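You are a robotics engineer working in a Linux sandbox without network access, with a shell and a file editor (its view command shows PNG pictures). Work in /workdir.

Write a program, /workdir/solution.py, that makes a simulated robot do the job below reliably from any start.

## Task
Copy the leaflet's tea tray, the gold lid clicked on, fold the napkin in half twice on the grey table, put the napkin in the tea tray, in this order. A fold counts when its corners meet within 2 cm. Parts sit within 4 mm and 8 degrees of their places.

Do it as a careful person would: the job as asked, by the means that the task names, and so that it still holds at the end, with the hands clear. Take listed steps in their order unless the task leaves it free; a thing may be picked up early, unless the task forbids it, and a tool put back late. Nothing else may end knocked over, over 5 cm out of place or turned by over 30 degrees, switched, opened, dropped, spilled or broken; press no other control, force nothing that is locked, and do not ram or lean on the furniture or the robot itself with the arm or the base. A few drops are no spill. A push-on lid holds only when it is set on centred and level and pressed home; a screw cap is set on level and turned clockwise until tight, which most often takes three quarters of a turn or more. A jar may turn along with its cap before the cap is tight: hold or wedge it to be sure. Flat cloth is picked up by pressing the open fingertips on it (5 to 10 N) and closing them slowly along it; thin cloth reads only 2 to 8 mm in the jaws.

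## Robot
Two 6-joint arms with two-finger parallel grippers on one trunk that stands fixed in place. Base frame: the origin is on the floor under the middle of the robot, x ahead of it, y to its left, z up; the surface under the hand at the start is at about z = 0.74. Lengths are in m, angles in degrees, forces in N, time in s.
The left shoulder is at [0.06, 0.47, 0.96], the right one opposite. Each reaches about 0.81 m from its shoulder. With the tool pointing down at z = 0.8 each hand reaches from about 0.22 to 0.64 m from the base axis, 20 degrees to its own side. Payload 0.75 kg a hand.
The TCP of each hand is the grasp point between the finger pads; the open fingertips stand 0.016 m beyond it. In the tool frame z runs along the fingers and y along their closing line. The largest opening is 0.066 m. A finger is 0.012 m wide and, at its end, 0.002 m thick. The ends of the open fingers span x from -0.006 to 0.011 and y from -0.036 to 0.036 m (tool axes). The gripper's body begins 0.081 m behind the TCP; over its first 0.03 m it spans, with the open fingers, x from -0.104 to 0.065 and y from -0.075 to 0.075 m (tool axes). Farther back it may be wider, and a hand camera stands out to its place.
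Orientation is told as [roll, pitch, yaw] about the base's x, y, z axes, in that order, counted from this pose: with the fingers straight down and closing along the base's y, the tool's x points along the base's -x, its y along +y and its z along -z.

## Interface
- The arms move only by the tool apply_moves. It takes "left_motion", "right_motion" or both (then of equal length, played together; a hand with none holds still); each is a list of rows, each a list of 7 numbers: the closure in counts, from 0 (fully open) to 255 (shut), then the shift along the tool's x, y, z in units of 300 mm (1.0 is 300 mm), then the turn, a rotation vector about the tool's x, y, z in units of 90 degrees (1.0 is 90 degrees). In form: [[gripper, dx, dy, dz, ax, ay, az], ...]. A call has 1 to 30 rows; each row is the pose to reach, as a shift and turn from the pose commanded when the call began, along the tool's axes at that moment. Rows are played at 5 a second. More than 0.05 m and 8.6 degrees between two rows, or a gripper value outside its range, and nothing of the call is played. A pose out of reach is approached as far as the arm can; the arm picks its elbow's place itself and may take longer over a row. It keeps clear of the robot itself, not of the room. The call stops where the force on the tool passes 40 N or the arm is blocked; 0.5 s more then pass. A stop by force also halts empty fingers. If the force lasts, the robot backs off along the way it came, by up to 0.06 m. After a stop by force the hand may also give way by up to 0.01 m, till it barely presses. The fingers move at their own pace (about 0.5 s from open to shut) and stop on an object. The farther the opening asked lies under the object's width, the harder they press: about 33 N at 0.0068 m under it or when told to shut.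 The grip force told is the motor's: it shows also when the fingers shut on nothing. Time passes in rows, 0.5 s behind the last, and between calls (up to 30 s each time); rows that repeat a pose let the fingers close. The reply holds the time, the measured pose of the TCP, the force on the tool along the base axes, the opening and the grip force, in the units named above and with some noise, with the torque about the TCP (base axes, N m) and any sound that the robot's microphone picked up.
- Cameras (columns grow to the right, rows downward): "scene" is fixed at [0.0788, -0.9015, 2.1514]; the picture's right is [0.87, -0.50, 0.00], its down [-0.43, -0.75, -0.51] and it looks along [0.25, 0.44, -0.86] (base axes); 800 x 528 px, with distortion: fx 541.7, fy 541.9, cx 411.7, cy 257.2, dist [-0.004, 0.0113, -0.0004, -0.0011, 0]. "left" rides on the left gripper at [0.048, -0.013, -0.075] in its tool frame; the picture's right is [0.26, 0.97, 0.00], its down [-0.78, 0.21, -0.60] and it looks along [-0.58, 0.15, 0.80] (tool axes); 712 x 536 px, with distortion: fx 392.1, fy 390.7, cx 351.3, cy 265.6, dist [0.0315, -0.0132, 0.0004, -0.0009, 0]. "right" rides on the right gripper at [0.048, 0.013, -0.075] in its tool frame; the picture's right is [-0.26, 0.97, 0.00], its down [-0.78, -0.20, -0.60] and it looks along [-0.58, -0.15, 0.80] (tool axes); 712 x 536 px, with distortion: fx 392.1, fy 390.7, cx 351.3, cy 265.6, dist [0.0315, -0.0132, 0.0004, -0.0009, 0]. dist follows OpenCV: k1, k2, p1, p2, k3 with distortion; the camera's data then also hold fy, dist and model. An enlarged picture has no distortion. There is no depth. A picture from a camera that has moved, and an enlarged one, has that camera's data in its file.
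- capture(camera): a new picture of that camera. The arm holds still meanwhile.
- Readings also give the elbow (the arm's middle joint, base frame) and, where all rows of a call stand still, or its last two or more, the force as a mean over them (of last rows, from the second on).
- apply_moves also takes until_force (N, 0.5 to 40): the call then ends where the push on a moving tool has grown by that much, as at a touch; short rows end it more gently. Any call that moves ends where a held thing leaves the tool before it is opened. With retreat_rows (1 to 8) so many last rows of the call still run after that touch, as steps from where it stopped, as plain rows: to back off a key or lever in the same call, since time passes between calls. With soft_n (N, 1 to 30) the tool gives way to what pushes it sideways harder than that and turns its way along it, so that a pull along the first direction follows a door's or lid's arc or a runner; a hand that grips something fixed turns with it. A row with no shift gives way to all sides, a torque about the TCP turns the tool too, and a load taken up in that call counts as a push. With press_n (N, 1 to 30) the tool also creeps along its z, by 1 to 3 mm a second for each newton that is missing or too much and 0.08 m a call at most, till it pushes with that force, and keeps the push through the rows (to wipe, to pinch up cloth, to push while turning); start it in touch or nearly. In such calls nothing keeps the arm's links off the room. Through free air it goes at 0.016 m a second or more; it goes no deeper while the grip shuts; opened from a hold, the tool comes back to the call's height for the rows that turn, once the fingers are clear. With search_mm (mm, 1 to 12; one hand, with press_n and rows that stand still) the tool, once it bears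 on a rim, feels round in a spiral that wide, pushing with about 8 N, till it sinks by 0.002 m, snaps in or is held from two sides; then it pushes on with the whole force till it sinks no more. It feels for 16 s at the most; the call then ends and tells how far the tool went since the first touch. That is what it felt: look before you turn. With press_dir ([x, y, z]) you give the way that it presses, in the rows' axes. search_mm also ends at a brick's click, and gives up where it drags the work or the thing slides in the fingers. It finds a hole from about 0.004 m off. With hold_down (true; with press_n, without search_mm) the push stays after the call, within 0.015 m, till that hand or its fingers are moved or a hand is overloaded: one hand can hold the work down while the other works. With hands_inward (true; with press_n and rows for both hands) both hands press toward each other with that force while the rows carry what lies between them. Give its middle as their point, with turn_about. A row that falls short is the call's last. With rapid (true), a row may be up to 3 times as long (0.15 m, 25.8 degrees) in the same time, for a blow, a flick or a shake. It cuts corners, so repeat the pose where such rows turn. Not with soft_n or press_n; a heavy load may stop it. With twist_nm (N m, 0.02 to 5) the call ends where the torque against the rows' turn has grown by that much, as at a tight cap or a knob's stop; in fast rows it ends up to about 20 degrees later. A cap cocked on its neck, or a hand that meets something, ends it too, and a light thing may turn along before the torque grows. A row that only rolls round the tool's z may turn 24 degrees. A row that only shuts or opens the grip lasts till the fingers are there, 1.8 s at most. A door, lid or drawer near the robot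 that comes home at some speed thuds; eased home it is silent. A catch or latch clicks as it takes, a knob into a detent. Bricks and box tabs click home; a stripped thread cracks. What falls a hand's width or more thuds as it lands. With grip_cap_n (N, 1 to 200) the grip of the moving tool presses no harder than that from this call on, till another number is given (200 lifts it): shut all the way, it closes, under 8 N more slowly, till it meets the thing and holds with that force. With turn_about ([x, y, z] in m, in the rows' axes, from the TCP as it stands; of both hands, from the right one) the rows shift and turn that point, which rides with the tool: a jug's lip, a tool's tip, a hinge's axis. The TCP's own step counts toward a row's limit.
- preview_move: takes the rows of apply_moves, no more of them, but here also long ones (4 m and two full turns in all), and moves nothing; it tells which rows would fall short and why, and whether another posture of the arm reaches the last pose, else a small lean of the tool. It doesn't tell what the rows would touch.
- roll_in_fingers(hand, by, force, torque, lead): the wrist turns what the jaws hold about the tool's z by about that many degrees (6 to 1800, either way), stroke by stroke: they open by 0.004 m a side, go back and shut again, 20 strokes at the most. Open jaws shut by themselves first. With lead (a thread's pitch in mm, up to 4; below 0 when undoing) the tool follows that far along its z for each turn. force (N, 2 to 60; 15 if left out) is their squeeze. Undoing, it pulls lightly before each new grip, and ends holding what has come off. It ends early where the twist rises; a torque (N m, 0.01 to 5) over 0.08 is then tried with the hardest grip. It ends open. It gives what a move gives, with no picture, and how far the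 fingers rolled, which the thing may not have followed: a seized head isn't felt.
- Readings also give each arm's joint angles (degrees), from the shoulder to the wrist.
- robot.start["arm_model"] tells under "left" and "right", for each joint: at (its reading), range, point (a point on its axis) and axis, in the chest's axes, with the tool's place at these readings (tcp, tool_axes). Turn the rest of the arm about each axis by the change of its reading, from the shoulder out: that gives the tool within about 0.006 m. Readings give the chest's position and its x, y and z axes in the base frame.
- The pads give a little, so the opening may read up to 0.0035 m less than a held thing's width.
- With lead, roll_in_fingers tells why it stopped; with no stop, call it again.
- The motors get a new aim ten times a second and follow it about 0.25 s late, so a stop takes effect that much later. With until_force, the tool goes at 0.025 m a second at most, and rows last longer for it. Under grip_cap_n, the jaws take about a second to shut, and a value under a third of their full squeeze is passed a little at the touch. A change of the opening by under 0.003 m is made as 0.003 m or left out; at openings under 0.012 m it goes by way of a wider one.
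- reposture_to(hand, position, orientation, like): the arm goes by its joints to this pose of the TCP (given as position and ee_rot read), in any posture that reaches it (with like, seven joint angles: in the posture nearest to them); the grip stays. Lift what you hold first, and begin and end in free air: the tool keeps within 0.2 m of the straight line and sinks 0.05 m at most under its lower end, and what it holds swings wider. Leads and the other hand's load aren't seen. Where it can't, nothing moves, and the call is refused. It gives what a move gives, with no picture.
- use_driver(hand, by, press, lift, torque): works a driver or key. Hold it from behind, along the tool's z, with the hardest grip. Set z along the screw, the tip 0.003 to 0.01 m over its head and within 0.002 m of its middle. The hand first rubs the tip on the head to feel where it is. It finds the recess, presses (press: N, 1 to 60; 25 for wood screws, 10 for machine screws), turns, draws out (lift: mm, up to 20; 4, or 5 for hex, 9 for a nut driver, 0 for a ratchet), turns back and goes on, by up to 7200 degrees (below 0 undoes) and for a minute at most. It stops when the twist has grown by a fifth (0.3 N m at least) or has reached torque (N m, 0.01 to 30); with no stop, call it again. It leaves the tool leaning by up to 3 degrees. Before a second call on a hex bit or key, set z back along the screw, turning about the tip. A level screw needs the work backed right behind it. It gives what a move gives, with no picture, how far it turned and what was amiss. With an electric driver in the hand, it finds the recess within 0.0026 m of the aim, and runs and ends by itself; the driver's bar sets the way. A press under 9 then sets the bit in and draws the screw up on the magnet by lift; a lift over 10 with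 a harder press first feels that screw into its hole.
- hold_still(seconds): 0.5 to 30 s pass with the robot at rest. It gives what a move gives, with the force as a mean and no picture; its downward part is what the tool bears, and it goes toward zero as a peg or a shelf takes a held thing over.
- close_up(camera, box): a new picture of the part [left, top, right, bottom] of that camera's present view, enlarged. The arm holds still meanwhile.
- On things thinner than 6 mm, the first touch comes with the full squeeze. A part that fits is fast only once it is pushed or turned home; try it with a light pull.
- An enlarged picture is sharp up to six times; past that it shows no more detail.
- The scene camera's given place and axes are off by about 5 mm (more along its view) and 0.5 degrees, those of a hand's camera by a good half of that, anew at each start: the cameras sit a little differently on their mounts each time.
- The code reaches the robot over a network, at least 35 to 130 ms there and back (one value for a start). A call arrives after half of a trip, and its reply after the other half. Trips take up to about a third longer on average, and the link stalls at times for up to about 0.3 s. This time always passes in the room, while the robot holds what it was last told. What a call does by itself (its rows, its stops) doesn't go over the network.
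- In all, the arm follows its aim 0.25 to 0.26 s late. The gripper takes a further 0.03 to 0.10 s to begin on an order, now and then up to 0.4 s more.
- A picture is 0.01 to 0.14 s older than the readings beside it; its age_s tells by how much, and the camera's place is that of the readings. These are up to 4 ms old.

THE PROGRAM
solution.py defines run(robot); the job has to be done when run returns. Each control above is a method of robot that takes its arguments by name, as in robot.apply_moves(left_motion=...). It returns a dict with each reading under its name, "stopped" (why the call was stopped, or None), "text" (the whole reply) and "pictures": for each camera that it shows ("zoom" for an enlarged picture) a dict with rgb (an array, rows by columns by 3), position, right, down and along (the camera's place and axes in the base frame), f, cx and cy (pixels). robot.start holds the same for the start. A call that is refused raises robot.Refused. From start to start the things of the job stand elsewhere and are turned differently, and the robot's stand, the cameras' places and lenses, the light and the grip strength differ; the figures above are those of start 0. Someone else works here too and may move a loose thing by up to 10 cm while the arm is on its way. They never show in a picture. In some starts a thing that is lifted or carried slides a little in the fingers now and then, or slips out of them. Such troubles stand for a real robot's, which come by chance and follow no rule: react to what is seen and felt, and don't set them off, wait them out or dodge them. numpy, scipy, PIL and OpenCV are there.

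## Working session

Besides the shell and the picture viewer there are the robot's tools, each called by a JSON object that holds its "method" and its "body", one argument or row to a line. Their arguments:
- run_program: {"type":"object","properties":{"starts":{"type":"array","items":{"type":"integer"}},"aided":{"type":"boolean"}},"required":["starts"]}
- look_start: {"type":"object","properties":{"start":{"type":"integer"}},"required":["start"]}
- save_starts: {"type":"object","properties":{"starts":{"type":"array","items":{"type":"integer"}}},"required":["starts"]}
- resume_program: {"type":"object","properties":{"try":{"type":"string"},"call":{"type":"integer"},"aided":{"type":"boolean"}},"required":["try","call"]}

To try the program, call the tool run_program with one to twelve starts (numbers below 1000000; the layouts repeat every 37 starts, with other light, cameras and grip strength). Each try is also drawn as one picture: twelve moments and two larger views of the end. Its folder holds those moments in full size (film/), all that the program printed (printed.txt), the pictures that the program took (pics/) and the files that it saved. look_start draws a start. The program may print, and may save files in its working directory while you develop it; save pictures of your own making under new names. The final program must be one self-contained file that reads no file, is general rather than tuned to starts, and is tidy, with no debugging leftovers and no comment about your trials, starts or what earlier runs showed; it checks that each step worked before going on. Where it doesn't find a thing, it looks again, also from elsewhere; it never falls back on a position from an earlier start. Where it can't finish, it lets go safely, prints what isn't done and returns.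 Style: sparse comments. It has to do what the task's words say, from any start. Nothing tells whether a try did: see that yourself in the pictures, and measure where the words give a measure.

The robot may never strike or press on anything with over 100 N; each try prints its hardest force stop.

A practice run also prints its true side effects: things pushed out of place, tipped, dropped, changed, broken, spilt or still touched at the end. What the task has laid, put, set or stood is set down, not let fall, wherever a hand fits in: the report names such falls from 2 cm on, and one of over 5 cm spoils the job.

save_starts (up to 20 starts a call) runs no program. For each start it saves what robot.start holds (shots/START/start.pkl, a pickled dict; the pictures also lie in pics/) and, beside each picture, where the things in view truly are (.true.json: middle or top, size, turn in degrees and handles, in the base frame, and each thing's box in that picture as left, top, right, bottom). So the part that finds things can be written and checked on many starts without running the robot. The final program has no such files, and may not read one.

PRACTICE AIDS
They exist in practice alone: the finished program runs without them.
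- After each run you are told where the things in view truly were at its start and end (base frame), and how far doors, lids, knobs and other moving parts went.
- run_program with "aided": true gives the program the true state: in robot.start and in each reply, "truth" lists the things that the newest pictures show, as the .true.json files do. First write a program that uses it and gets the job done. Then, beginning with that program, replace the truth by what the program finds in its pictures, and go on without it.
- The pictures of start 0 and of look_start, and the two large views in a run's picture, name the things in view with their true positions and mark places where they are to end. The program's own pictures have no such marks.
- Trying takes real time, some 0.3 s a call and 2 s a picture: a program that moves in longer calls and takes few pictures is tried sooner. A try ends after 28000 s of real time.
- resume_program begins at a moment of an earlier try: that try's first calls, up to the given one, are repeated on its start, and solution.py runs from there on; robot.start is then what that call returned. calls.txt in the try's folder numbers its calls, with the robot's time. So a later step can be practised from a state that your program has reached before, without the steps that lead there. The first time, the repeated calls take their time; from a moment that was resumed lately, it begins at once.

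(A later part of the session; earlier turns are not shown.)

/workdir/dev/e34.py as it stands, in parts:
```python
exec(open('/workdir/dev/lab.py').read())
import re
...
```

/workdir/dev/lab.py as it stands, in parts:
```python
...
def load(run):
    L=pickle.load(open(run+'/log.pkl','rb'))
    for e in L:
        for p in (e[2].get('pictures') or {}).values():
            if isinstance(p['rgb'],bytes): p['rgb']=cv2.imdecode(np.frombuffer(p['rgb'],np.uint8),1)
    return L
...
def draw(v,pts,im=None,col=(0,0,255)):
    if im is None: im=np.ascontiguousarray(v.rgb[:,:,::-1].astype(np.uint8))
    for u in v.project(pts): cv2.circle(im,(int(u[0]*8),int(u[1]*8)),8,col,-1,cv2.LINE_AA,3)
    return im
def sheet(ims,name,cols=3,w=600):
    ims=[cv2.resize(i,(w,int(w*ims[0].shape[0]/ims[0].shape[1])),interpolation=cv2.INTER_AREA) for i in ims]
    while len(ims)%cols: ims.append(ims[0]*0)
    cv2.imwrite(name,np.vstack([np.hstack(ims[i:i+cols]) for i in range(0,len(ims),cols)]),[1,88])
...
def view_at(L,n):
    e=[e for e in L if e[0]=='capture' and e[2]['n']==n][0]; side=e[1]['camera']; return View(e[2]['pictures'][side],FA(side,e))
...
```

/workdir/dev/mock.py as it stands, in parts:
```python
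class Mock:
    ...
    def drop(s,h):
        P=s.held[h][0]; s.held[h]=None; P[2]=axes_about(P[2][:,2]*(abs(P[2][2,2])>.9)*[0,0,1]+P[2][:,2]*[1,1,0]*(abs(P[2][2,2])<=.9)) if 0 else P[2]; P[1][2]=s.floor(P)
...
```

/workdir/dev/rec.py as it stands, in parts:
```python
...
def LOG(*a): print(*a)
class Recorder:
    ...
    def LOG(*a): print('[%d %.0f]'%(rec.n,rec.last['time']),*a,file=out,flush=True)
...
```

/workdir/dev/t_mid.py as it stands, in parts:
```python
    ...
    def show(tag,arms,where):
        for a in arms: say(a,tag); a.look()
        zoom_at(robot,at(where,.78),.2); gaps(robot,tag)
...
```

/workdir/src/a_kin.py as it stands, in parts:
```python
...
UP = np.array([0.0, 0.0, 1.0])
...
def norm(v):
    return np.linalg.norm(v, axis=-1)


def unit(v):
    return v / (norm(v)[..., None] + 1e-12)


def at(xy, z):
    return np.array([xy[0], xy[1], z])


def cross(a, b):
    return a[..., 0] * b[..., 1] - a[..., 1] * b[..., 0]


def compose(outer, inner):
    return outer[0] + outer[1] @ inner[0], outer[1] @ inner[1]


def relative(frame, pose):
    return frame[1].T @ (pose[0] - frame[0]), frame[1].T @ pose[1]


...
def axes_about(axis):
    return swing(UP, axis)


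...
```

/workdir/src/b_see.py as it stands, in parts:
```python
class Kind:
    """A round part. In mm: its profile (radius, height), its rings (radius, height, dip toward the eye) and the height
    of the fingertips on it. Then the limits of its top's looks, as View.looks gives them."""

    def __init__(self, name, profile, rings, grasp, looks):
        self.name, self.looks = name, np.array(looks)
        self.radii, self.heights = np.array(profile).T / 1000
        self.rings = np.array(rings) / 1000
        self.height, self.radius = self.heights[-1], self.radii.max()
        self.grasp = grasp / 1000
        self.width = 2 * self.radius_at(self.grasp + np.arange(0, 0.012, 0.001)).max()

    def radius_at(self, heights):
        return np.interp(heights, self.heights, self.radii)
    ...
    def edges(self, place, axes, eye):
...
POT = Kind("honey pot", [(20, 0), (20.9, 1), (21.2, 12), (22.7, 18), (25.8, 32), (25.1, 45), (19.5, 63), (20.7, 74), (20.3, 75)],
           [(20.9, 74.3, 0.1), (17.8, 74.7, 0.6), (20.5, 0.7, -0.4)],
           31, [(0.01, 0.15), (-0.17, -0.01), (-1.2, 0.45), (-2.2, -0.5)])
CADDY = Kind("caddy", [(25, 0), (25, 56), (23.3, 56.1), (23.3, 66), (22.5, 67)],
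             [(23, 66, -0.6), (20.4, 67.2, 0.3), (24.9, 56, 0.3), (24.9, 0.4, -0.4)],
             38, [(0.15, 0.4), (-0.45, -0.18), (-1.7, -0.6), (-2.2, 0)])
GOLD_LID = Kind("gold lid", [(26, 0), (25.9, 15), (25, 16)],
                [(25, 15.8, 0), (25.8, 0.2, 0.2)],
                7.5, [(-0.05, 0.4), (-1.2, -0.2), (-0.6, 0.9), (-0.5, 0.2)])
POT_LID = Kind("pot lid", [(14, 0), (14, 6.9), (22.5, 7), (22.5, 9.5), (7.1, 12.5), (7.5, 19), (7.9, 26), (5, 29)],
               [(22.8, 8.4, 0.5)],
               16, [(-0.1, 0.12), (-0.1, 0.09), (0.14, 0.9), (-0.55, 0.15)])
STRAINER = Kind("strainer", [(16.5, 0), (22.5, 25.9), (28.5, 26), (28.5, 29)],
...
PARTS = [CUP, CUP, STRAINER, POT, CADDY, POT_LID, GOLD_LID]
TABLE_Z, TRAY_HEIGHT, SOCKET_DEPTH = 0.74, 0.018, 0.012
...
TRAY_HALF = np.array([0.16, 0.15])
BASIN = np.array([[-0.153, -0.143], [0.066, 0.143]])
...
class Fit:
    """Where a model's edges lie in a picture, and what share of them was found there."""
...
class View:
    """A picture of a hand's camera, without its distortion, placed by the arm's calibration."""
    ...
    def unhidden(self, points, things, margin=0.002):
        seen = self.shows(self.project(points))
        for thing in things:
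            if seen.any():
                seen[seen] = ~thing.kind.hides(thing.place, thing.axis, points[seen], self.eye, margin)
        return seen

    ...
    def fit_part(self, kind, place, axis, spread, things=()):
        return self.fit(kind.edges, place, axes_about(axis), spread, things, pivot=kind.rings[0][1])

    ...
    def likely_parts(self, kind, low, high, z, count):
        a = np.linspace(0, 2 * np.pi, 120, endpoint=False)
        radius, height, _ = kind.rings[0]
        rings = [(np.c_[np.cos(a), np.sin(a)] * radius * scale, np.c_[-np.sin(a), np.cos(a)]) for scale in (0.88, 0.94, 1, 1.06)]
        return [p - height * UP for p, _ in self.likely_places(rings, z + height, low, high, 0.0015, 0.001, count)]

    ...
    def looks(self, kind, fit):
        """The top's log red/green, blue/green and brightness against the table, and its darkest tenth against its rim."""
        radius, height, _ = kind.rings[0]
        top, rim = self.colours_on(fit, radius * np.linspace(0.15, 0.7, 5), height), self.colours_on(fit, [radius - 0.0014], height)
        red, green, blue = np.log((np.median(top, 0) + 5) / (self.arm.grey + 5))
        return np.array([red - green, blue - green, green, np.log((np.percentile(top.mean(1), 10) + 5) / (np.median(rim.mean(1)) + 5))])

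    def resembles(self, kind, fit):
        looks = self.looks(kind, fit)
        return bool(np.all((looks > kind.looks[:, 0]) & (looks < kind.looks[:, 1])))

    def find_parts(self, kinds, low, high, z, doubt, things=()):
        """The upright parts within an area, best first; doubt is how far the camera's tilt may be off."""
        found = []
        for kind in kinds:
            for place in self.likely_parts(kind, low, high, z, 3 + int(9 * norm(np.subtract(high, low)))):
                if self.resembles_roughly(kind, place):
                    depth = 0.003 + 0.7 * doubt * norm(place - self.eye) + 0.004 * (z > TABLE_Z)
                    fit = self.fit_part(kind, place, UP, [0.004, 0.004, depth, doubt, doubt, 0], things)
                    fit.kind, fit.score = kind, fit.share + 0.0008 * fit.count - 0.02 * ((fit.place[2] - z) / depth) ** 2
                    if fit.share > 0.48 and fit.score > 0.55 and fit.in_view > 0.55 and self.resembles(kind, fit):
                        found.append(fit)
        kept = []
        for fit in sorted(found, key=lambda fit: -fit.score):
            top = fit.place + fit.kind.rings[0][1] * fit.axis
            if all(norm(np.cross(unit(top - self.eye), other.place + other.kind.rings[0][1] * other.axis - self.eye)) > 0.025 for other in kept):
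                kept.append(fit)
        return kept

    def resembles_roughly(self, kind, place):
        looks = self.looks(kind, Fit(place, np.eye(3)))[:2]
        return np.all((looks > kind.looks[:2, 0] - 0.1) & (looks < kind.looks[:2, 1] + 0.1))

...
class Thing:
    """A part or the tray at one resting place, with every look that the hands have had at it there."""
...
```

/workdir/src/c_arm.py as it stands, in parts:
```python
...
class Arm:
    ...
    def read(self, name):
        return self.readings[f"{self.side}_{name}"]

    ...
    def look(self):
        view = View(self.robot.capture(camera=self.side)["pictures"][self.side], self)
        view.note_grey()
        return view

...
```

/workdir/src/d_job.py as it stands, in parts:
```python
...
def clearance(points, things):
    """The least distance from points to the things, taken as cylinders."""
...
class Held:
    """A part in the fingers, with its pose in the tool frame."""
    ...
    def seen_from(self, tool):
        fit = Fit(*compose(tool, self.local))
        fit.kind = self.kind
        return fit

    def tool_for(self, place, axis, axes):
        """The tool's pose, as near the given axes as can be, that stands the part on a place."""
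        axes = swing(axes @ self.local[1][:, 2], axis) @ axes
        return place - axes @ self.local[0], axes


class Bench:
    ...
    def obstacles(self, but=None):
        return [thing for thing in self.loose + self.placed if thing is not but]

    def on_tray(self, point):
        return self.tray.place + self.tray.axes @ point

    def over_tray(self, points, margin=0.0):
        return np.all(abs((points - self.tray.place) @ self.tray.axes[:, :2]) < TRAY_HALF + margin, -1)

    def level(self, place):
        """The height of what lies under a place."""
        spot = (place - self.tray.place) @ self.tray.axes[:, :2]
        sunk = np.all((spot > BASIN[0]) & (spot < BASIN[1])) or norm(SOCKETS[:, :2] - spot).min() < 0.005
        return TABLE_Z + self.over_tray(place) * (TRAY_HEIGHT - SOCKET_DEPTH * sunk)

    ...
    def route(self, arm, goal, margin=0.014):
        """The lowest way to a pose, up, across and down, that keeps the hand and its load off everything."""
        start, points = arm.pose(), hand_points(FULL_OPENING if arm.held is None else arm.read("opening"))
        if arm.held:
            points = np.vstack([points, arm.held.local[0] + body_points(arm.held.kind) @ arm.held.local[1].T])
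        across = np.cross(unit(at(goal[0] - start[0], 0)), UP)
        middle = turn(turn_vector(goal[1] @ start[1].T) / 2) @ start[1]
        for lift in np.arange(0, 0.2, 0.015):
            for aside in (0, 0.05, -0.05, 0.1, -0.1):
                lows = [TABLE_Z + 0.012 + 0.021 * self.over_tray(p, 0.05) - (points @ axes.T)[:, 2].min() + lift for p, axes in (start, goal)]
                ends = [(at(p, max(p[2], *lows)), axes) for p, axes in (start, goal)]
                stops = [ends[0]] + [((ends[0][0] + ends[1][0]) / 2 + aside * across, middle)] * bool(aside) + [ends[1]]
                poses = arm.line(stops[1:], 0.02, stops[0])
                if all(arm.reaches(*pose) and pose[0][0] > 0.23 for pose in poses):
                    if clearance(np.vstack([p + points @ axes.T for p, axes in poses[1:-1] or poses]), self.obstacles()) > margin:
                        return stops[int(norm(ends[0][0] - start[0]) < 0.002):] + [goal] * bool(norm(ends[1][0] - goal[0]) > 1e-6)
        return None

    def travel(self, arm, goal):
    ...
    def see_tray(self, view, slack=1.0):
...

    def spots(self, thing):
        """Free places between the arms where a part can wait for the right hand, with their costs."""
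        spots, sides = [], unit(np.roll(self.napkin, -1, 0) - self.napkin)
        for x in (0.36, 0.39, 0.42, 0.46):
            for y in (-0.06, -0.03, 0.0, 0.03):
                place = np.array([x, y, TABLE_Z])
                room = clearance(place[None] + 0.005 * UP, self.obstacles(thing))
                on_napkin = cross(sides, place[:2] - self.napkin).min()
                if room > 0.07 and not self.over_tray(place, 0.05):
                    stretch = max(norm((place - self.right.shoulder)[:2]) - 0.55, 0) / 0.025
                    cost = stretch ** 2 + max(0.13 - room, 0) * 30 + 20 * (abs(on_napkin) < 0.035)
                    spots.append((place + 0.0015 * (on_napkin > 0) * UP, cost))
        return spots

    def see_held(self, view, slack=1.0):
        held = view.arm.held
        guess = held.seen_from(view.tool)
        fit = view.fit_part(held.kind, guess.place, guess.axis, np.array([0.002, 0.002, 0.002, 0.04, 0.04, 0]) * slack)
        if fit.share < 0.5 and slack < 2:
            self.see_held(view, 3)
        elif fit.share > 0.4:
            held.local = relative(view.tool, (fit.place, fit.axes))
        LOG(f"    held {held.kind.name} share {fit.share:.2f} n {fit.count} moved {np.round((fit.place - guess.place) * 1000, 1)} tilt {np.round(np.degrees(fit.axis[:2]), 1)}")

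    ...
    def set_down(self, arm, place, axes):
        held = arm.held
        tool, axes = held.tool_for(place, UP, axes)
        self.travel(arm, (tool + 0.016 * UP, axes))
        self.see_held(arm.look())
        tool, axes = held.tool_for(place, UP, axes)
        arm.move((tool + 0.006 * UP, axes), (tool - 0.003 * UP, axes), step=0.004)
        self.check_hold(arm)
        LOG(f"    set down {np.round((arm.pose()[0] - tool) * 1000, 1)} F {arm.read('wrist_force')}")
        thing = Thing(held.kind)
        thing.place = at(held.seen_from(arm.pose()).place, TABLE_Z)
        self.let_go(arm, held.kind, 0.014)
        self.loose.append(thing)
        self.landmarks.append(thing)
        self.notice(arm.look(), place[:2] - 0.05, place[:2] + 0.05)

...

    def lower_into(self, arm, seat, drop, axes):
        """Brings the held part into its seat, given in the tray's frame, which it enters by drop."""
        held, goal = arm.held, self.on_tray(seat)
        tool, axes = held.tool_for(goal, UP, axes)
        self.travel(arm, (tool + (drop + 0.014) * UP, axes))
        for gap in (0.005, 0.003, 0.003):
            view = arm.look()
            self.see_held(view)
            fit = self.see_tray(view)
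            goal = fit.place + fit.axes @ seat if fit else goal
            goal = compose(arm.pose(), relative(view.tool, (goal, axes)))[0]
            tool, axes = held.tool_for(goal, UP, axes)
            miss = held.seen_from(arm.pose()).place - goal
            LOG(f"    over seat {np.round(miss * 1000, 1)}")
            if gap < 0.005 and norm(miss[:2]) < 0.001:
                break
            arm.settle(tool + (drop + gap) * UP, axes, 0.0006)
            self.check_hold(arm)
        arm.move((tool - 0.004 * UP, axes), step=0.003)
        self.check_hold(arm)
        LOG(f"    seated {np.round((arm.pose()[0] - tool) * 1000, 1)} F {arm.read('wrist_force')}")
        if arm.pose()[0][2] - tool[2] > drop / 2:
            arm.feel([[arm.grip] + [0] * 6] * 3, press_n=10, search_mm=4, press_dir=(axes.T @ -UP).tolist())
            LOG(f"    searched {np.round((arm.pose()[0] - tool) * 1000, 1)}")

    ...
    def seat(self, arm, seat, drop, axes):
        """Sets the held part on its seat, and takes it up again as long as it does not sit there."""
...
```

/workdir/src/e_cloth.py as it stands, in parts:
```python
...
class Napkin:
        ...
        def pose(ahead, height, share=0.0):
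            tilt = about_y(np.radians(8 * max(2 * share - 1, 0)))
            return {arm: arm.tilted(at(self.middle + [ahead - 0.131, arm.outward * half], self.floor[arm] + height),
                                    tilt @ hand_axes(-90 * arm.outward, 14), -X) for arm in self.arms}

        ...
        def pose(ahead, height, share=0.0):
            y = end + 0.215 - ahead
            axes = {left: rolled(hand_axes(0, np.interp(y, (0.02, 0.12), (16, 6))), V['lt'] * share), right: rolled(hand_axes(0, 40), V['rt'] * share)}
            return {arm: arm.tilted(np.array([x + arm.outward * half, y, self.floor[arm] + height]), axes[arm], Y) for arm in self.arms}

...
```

View /workdir/dev/n101.jpg

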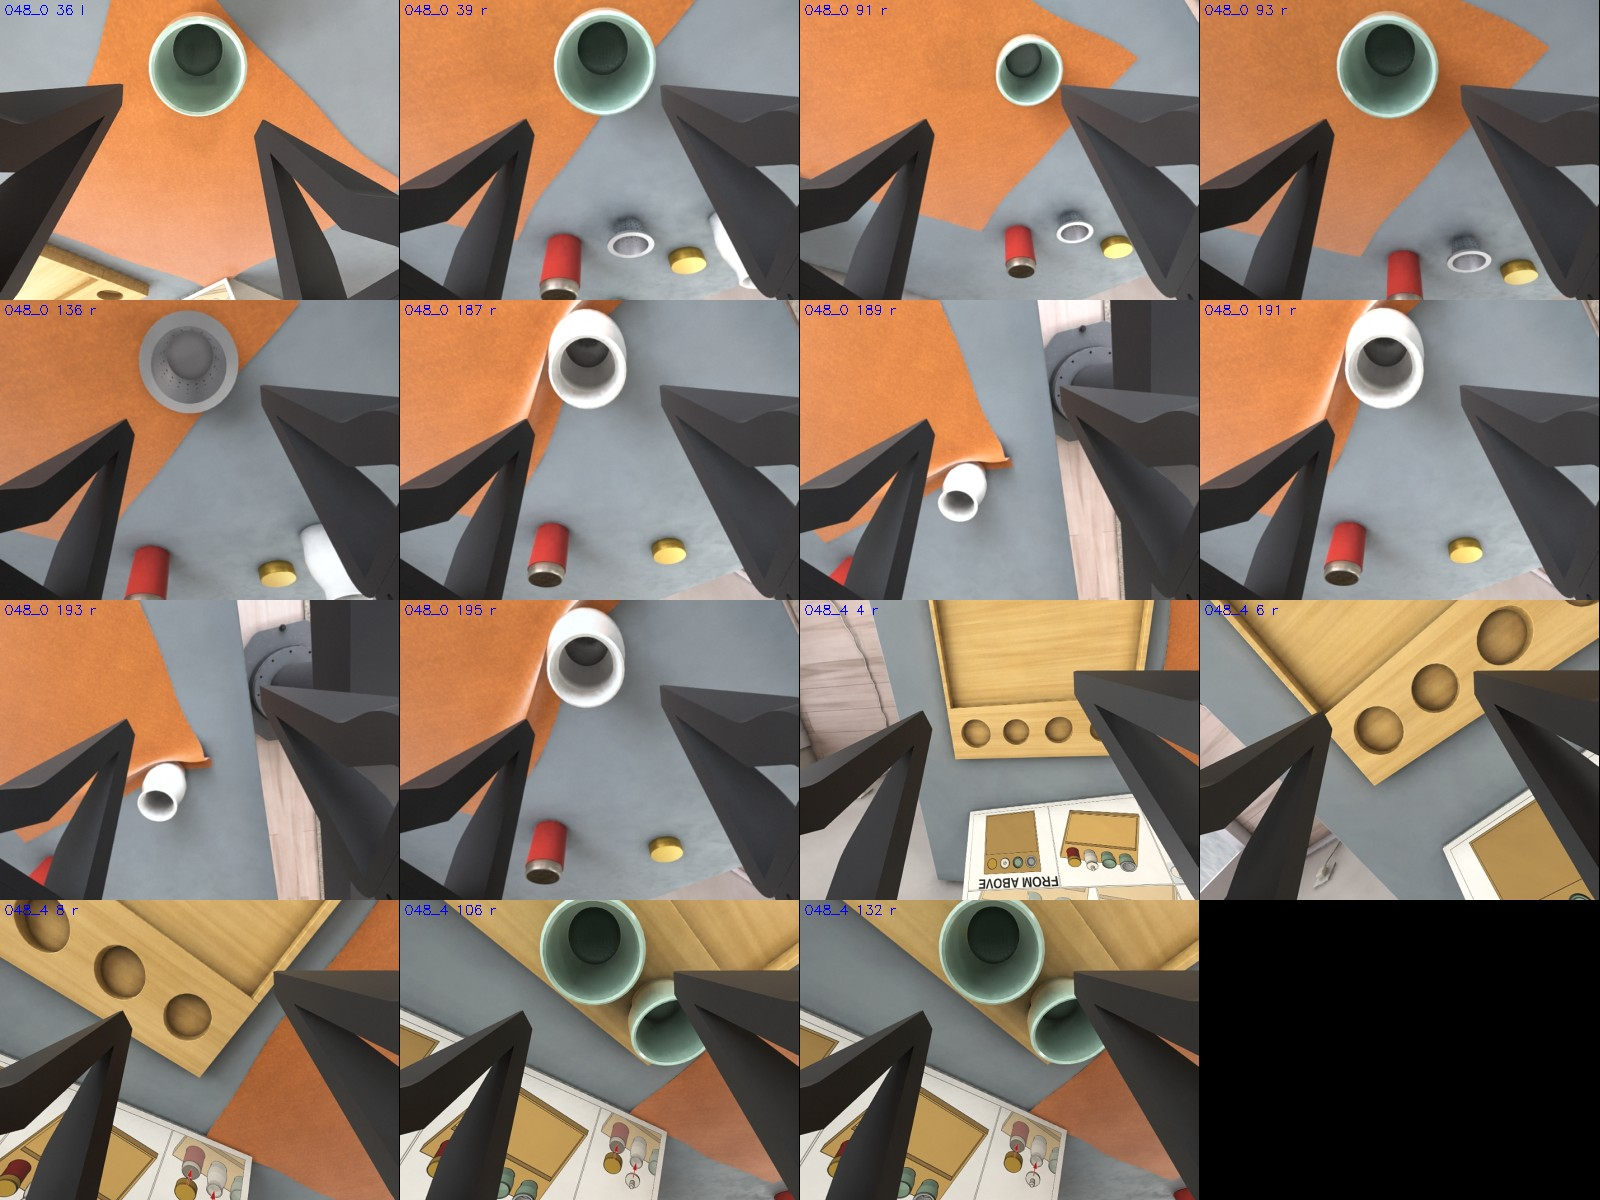

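```bash
cd /workdir; cat > dev/e35.py <<'E'
exec(open('/workdir/dev/lab.py').read())
L=load('runs/048_start0'); ims=[]
for n in (184,187,189,191):
    v=view_at(L,n); p=np.array([.357,0.001,.74])
    c=v.likely_parts(POT,p[:2]-.13,p[:2]+.13,.74,6)
    for q in c:
        if norm(q-p)<.03:
            f=v.fit_part(POT,q,UP,[.004,.004,.005,.02,.02,0]); print(n,(q*1000).round(),v.resembles_roughly(POT,q),round(f.share,2),f.count,round(f.in_view,2),(f.place*1000).round(1),v.looks(POT,f),v.resembles(POT,f))
            ims.append(draw(v,POT.edges(f.place,f.axes,v.eye)[0])[0:330,180:560])
print(POT.looks.tolist())
L=load('runs/048_start20')
v=view_at(L,183); p=np.array([.5605,-.317,.746]); f=v.fit_part(POT,p,UP,[.004,.004,.005,.02,.02,0]); print(f.share,f.place); ims.append(draw(v,POT.edges(f.place,f.axes,v.eye)[0])[0:330,180:560])
sheet(ims,'dev/n102.jpg',3,530)
E
python dev/e35.py
```

```text
184 [355.   3. 740.] True 0.55 126 1.0 [354.7  -1.4 740.4] [ 0.06 -0.06 -0.44 -1.52] True
187 [355.   2. 740.] True 0.44 132 1.0 [355.2  -0.5 740.1] [ 0.07 -0.07 -0.48 -1.49] True
189 [355.   2. 740.] True 0.6 155 1.0 [354.3  -0.8 738.9] [ 0.06 -0.05 -0.33 -1.23] True
189 [338. -22. 740.] True 0.22 153 1.0 [337.1 -24.5 733. ] [ 0.05 -0.03  0.52  0.5 ] False
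191 [355.   2. 740.] True 0.44 130 1.0 [355.1  -0.7 740. ] [ 0.08 -0.07 -0.51 -1.46] True
[[0.01, 0.15], [-0.17, -0.01], [-1.2, 0.45], [-2.2, -0.5]]
0.4772398913155011 [ 0.56 -0.32  0.74]
```

View /workdir/dev/n102.jpg

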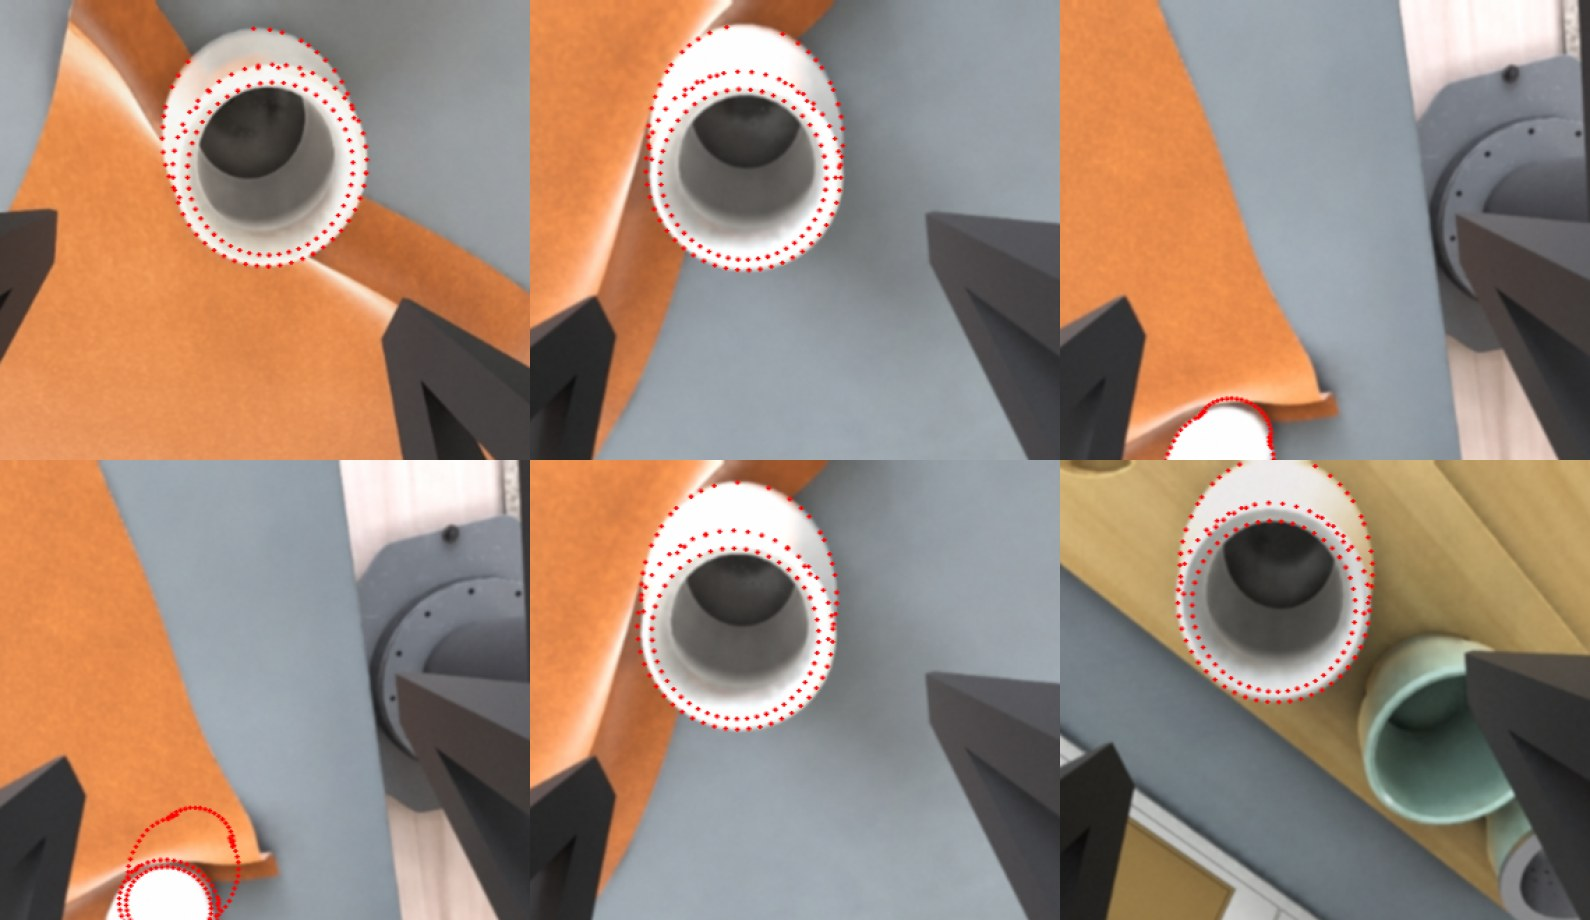

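```bash
cd /workdir; python - <<'E'
import sys; sys.argv=['x']
exec(open('/workdir/dev/lab.py').read())
for r,name,lo,hi in (('048_start20','honey pot lid',0,236),('048_start28','tea caddy',0,216)):
    L=load('runs/'+r); last=None
    for e in L:
        t=[t for t in (e[2].get('truth') or []) if t['name']==name]
        if t and lo<=e[2]['n']<=hi and t[0]['centre']!=last: last=t[0]['centre']; print(r,e[2]['n'],last)
    print([(e[2]['n'],e[1]['camera'][0]) for e in L if e[0]=='capture' and hi-16<e[2]['n']<hi])
E
python dev/pk.py dev/n103.jpg 4 400 - 048_20:224-235 048_28:210-215,278,316,326 048_20:259
```

```text
048_start20 0 [0.293, 0.519, 0.754]
[(223, 'r'), (225, 'l'), (227, 'l'), (229, 'l'), (231, 'l'), (233, 'l'), (235, 'l')]
048_start28 0 [0.39, 0.23, 0.773]
048_start28 210 [0.335, 0.184, 0.773]
[(209, 'r'), (211, 'l'), (213, 'l'), (215, 'l')]
16
```

View /workdir/dev/n103.jpg

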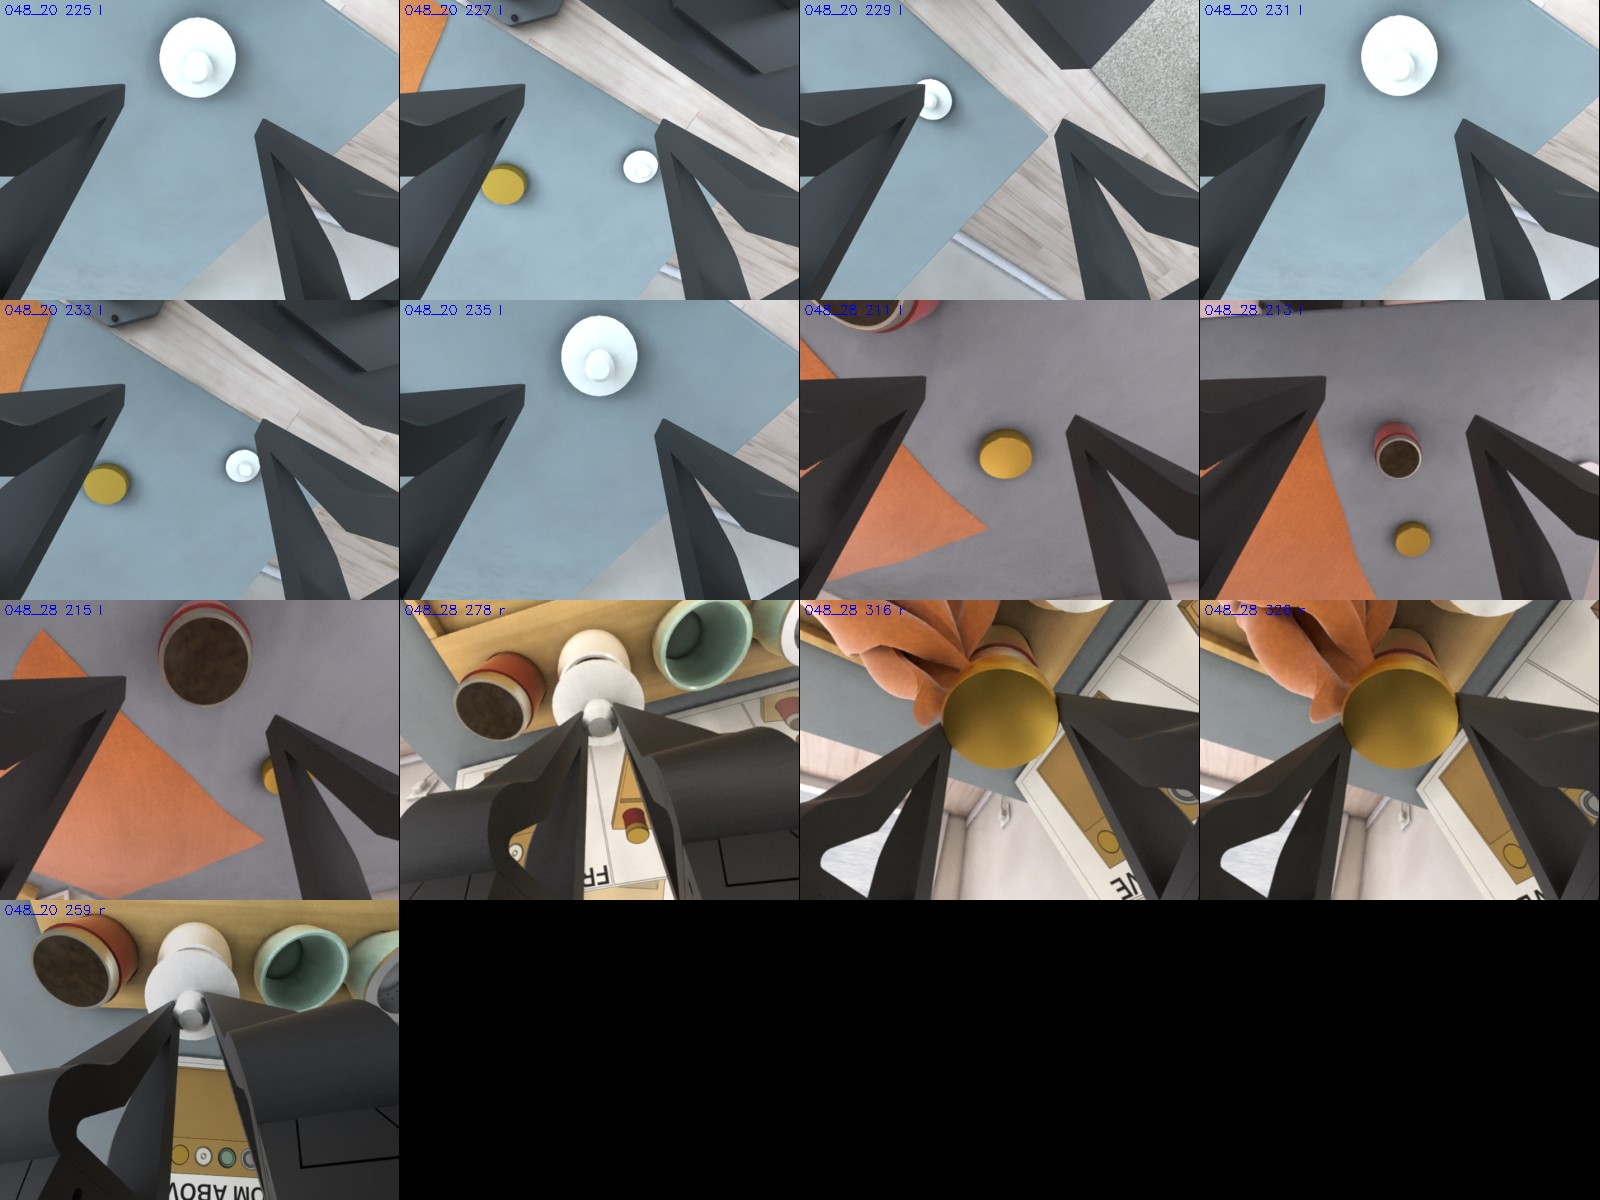

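```bash
cd /workdir; cat > dev/e36.py <<'E'
exec(open('/workdir/dev/lab.py').read())
L=load('runs/048_start20'); ims=[]
for n in (225,227,231,233,235):
    v=view_at(L,n); p=np.array([.293,0.519,.74])
    c=v.likely_parts(POT_LID,p[:2]-.13,p[:2]+.13,.74,6)
    for q in c:
        if norm(q-p)<.03:
            f=v.fit_part(POT_LID,q,UP,[.004,.004,.005,.02,.02,0]); print(n,(q*1000).round(),v.resembles_roughly(POT_LID,q),round(f.share,2),f.count,round(f.in_view,2),(f.place*1000).round(1),v.looks(POT_LID,f),v.resembles(POT_LID,f),v.arm.grey)
print(POT_LID.looks.tolist())
for r,ns,kind,p in (('048_start28',(278,283),POT,[.5035,-.472,.746]),('048_start28',(316,321,326),CADDY,[.5055,-.542,.746]),('048_start20',(259,263),POT,[.56,-.317,.746]),('048_start20',(294,299,301),CADDY,[.559,-.387,.746])):
    L=load('runs/'+r)
    for n in ns:
        e=[e for e in L if e[0]=='capture' and e[2]['n']==n][0]; v=view_at(L,n); nm,loc=e[2]['arms']['right'][3]; h=Held([k for k in PARTS if k.name==nm][0],loc).seen_from(v.tool)
        f=v.fit_part(kind,np.array(p),UP,[.003,.003,.0015,.008,.008,0],[h]); top=f.place+f.axis*kind.height
        print(r,n,round(f.share,2),f.count,(top*1000).round(1),(h.place*1000).round(1))
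        P=kind.edges(f.place,f.axes,v.eye)[0]; ims.append(draw(v,P[v.unhidden(P,[h])])[0:300,180:560])
sheet(ims,'dev/n104.jpg',4,400)
E
python dev/e36.py
```

```text
225 [295. 521. 740.] True 0.87 60 1.0 [295.5 520.5 740.7] [ 0.13 -0.01  0.34 -0.11] False [154.66 179.31 181.71]
227 [296. 521. 740.] True 0.82 56 0.93 [295.3 520.2 741.4] [ 0.14 -0.04  0.35 -0.01] False [153.07 177.38 185.01]
231 [295. 521. 740.] True 0.86 60 1.0 [295.4 520.4 740.8] [ 0.14 -0.05  0.34 -0.06] False [154.66 179.31 188.31]
233 [296. 521. 740.] True 0.88 48 0.83 [295.7 520.4 741.2] [ 0.06 -0.03  0.32 -0.08] True [156.32 180.15 188.41]
235 [295. 521. 740.] True 0.9 60 1.0 [295.1 520.4 740.5] [ 0.07 -0.05  0.34 -0.16] True [154.66 179.31 188.31]
[[-0.1, 0.12], [-0.1, 0.09], [0.14, 0.9], [-0.55, 0.15]]
048_start28 278 0.77 39 [ 505.5 -471.7  821. ] [ 506.7 -470.6  835.1]
048_start28 283 0.98 22 [ 505.5 -471.7  820.9] [ 505.4 -472.3  825.3]
048_start28 316 0.62 37 [ 505.4 -542.1  812.8] [ 505.9 -542.   826.2]
048_start28 321 0.56 19 [ 505.9 -542.3  813. ] [ 504.5 -539.9  817.6]
048_start28 326 0.65 23 [ 505.7 -542.3  812.9] [ 505.6 -541.8  815.8]
048_start20 259 0.85 28 [ 557.4 -316.7  820.9] [ 558.1 -317.   833.3]
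048_start20 263 0.91 24 [ 557.4 -316.5  820.9] [ 558.7 -316.3  826.2]
048_start20 294 0.5 30 [ 560.5 -386.7  812.7] [ 557.2 -387.7  826.2]
048_start20 299 0.58 25 [ 560.  -387.1  813.2] [ 559.1 -387.9  817.6]
048_start20 301 0.61 25 [ 560.1 -387.3  813.1] [ 558.1 -387.1  815.6]
```

View /workdir/dev/n104.jpg

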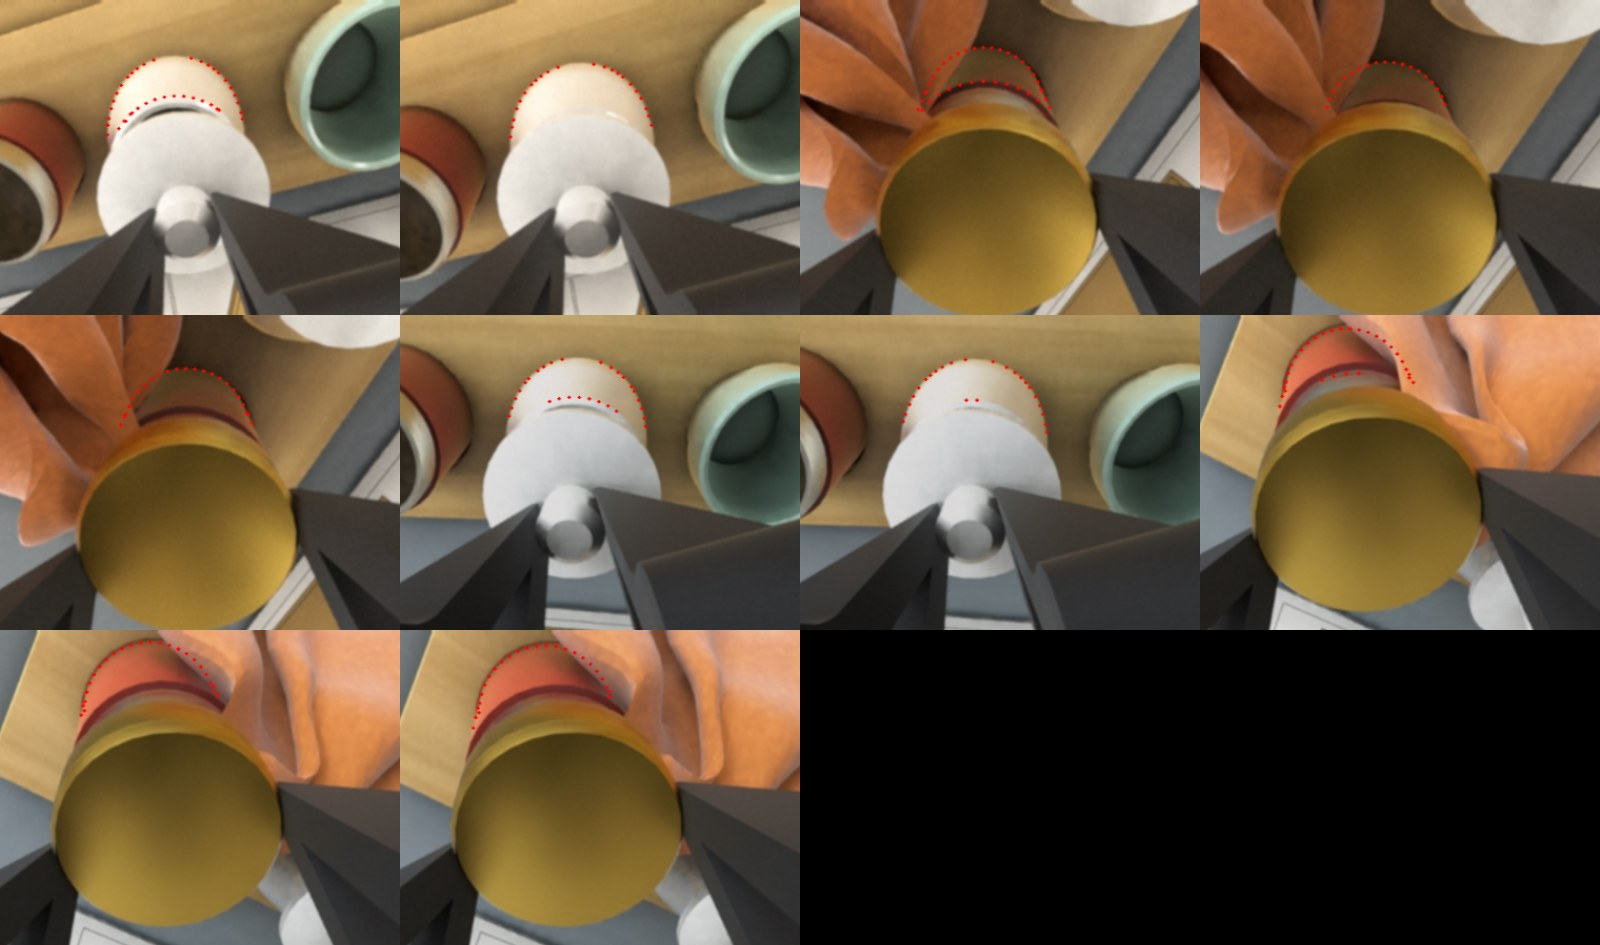

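```bash
cd /workdir; python - <<'E'
s=open('src/b_see.py').read()
def rep(a,b,n=1):
    global s
    assert s.count(a)>=1,a
    s=s.replace(a,b)
rep('''    of the fingertips on it. Then the limits of its top's looks, as View.looks gives them."""

    def __init__(self, name, profile, rings, grasp, looks):
        self.name, self.looks = name, np.array(looks)''','''    of the fingertips on it. Then the limits of its top's looks, as View.looks gives them, and how clearly its edges show."""

    def __init__(self, name, profile, rings, grasp, looks, clarity=1.0):
        self.name, self.looks, self.clarity = name, np.array(looks), clarity''')
rep("31, [(0.01, 0.15), (-0.17, -0.01), (-1.2, 0.45), (-2.2, -0.5)])","31, [(0.01, 0.15), (-0.17, -0.01), (-1.2, 0.45), (-2.2, -0.5)], 0.78)")
rep("16, [(-0.1, 0.12), (-0.1, 0.09),","16, [(-0.1, 0.18), (-0.12, 0.12),")
rep('''        return self.fit(kind.edges, place, axes_about(axis), spread, things, pivot=kind.rings[0][1])''','''        fit = self.fit(kind.edges, place, axes_about(axis), spread, things, pivot=kind.rings[0][1])
        fit.kind, fit.share = kind, fit.share / kind.clarity
        return fit''')
rep('''        looks = self.looks(kind, fit)
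        return bool(np.all((looks > kind.looks[:, 0]) & (looks < kind.looks[:, 1])))''','''        looks, slack = self.looks(kind, fit), 0.05 * (fit.share > 0.7)
        return bool(np.all((looks > kind.looks[:, 0] - slack) & (looks < kind.looks[:, 1] + slack)))''')
rep("fit.kind, fit.score = kind, fit.share +","fit.score = fit.share +")
open('src/b_see.py','w').write(s)

s=open('src/d_job.py').read()
rep("lows = [TABLE_Z + 0.012 + 0.021 * self.over_tray(p, 0.05)","lows = [TABLE_Z + (0.022 if arm.held else 0.012) + 0.018 * self.over_tray(p, 0.05)")
a=s.index("    def spots(self, thing):"); b=s.index("    def see_held(")
s=s[:a]+'''    def spots(self, kind, but=None):
        """Free places where a part can wait for the right hand, with their costs. The gold lid is kept off the napkin,
        which its rim would pucker up into the fingers."""
        spots, sides, flat = [], unit(np.roll(self.napkin, -1, 0) - self.napkin), kind is GOLD_LID
        for x in self.tray.place[0] - TRAY_HALF[0] + np.arange(0.012, 0.24, 0.02):
            for y in np.arange(-0.24, 0.25, 0.015):
                place = at((x, y), self.level(at((x, y), TABLE_Z)))
                spot, room = (place - self.tray.place) @ self.tray.axes[:, :2], clearance(place[None] + 0.005 * UP, self.obstacles(but))
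                in_basin = np.all((spot > BASIN[0] + 0.04) & (spot < BASIN[1] - 0.04))
                left, right = (max(norm((place - arm.shoulder)[:2]) - 0.55, 0) for arm in self.arms)
                on_napkin = cross(sides, place[:2] - self.napkin).min()
                if room > 0.07 and (in_basin or not self.over_tray(place, 0.042)) and max(left, right) < 0.185:
                    cost = (right / (0.05 if flat else 0.025)) ** 2 + max(0.13 - room, 0) * 30 + max(0.35 - x, 0) * 30
                    cost += 60 * (on_napkin > -0.04) if flat else 20 * (abs(on_napkin) < 0.035)
                    spots.append((cost + (left / 0.05) ** 2, place + 0.0015 * (on_napkin > 0) * UP, cost))
        return [spot[1:] for spot in sorted(spots, key=lambda spot: spot[0])[:24:2]]

'''+s[b:]
rep("self.travel(arm, (tool + 0.016 * UP, axes))","self.travel(arm, (tool + 0.022 * UP, axes))")
rep("        thing = Thing(held.kind)\n        thing.place = at(held.seen_from(arm.pose()).place, TABLE_Z)","        thing = Thing(held.kind, self.level(place))\n        thing.place = at(held.seen_from(arm.pose()).place, thing.z)")
a=s.index("    def lower_into("); b=s.index("            tool, axes = held.tool_for(goal, UP, axes)\n            miss")
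s=s[:a]+'''    def see_seat(self, view, seat, base, guess):
        """Where the seat shows, by the part that it is on or else by the tray."""
        if base:
            over = view.arm.held.seen_from(view.tool) if view.arm.held else Fit(guess, np.eye(3), base.lid)
            fit = view.fit_part(base.kind, base.place, UP, [0.003, 0.003, 0.0015, 0.008, 0.008, 0], self.obstacles(base) + [over])
            LOG(f"    base fit {fit.share:.2f} {fit.count} {np.round((fit.place - base.place) * 1000, 1)}")
            found = fit.share > 0.45 and fit.count > 24 and fit.place + fit.axis * (seat[2] - base.seat[2])
        else:
            fit = self.see_tray(view)
            found = fit and fit.place + fit.axes @ seat
        return guess if found is None or found is False else compose(view.arm.pose(), relative(view.tool, (found, np.eye(3))))[0]

    def lower_into(self, arm, seat, base, drop, axes):
        """Brings the held part into its seat, given in the tray's frame, which it enters by drop."""
        held, goal = arm.held, self.on_tray(seat)
        tool, axes = held.tool_for(goal, UP, axes)
        self.travel(arm, (tool + (drop + 0.019) * UP, axes))
        for gap in (0.005, 0.003, 0.003):
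            view = arm.look()
            self.see_held(view)
            goal = self.see_seat(view, seat, base, goal)
'''+s[b:]
open('src/d_job.py','w').write(s)
E
grep -n "def inspect" -A75 src/d_job.py | head -5
```

```text
435:    def inspect(self, arm, kind, seat):
436-        """Where the part that was let go over its seat shows, or None; and how it lies off the seat, in the tray's frame."""
437-        view, thing = arm.look(), Thing(kind)
438-        tray = self.see_tray(view) or self.tray
439-        goal = compose(arm.pose(), relative(view.tool, (tray.place + tray.axes @ seat, tray.axes)))[0]
```

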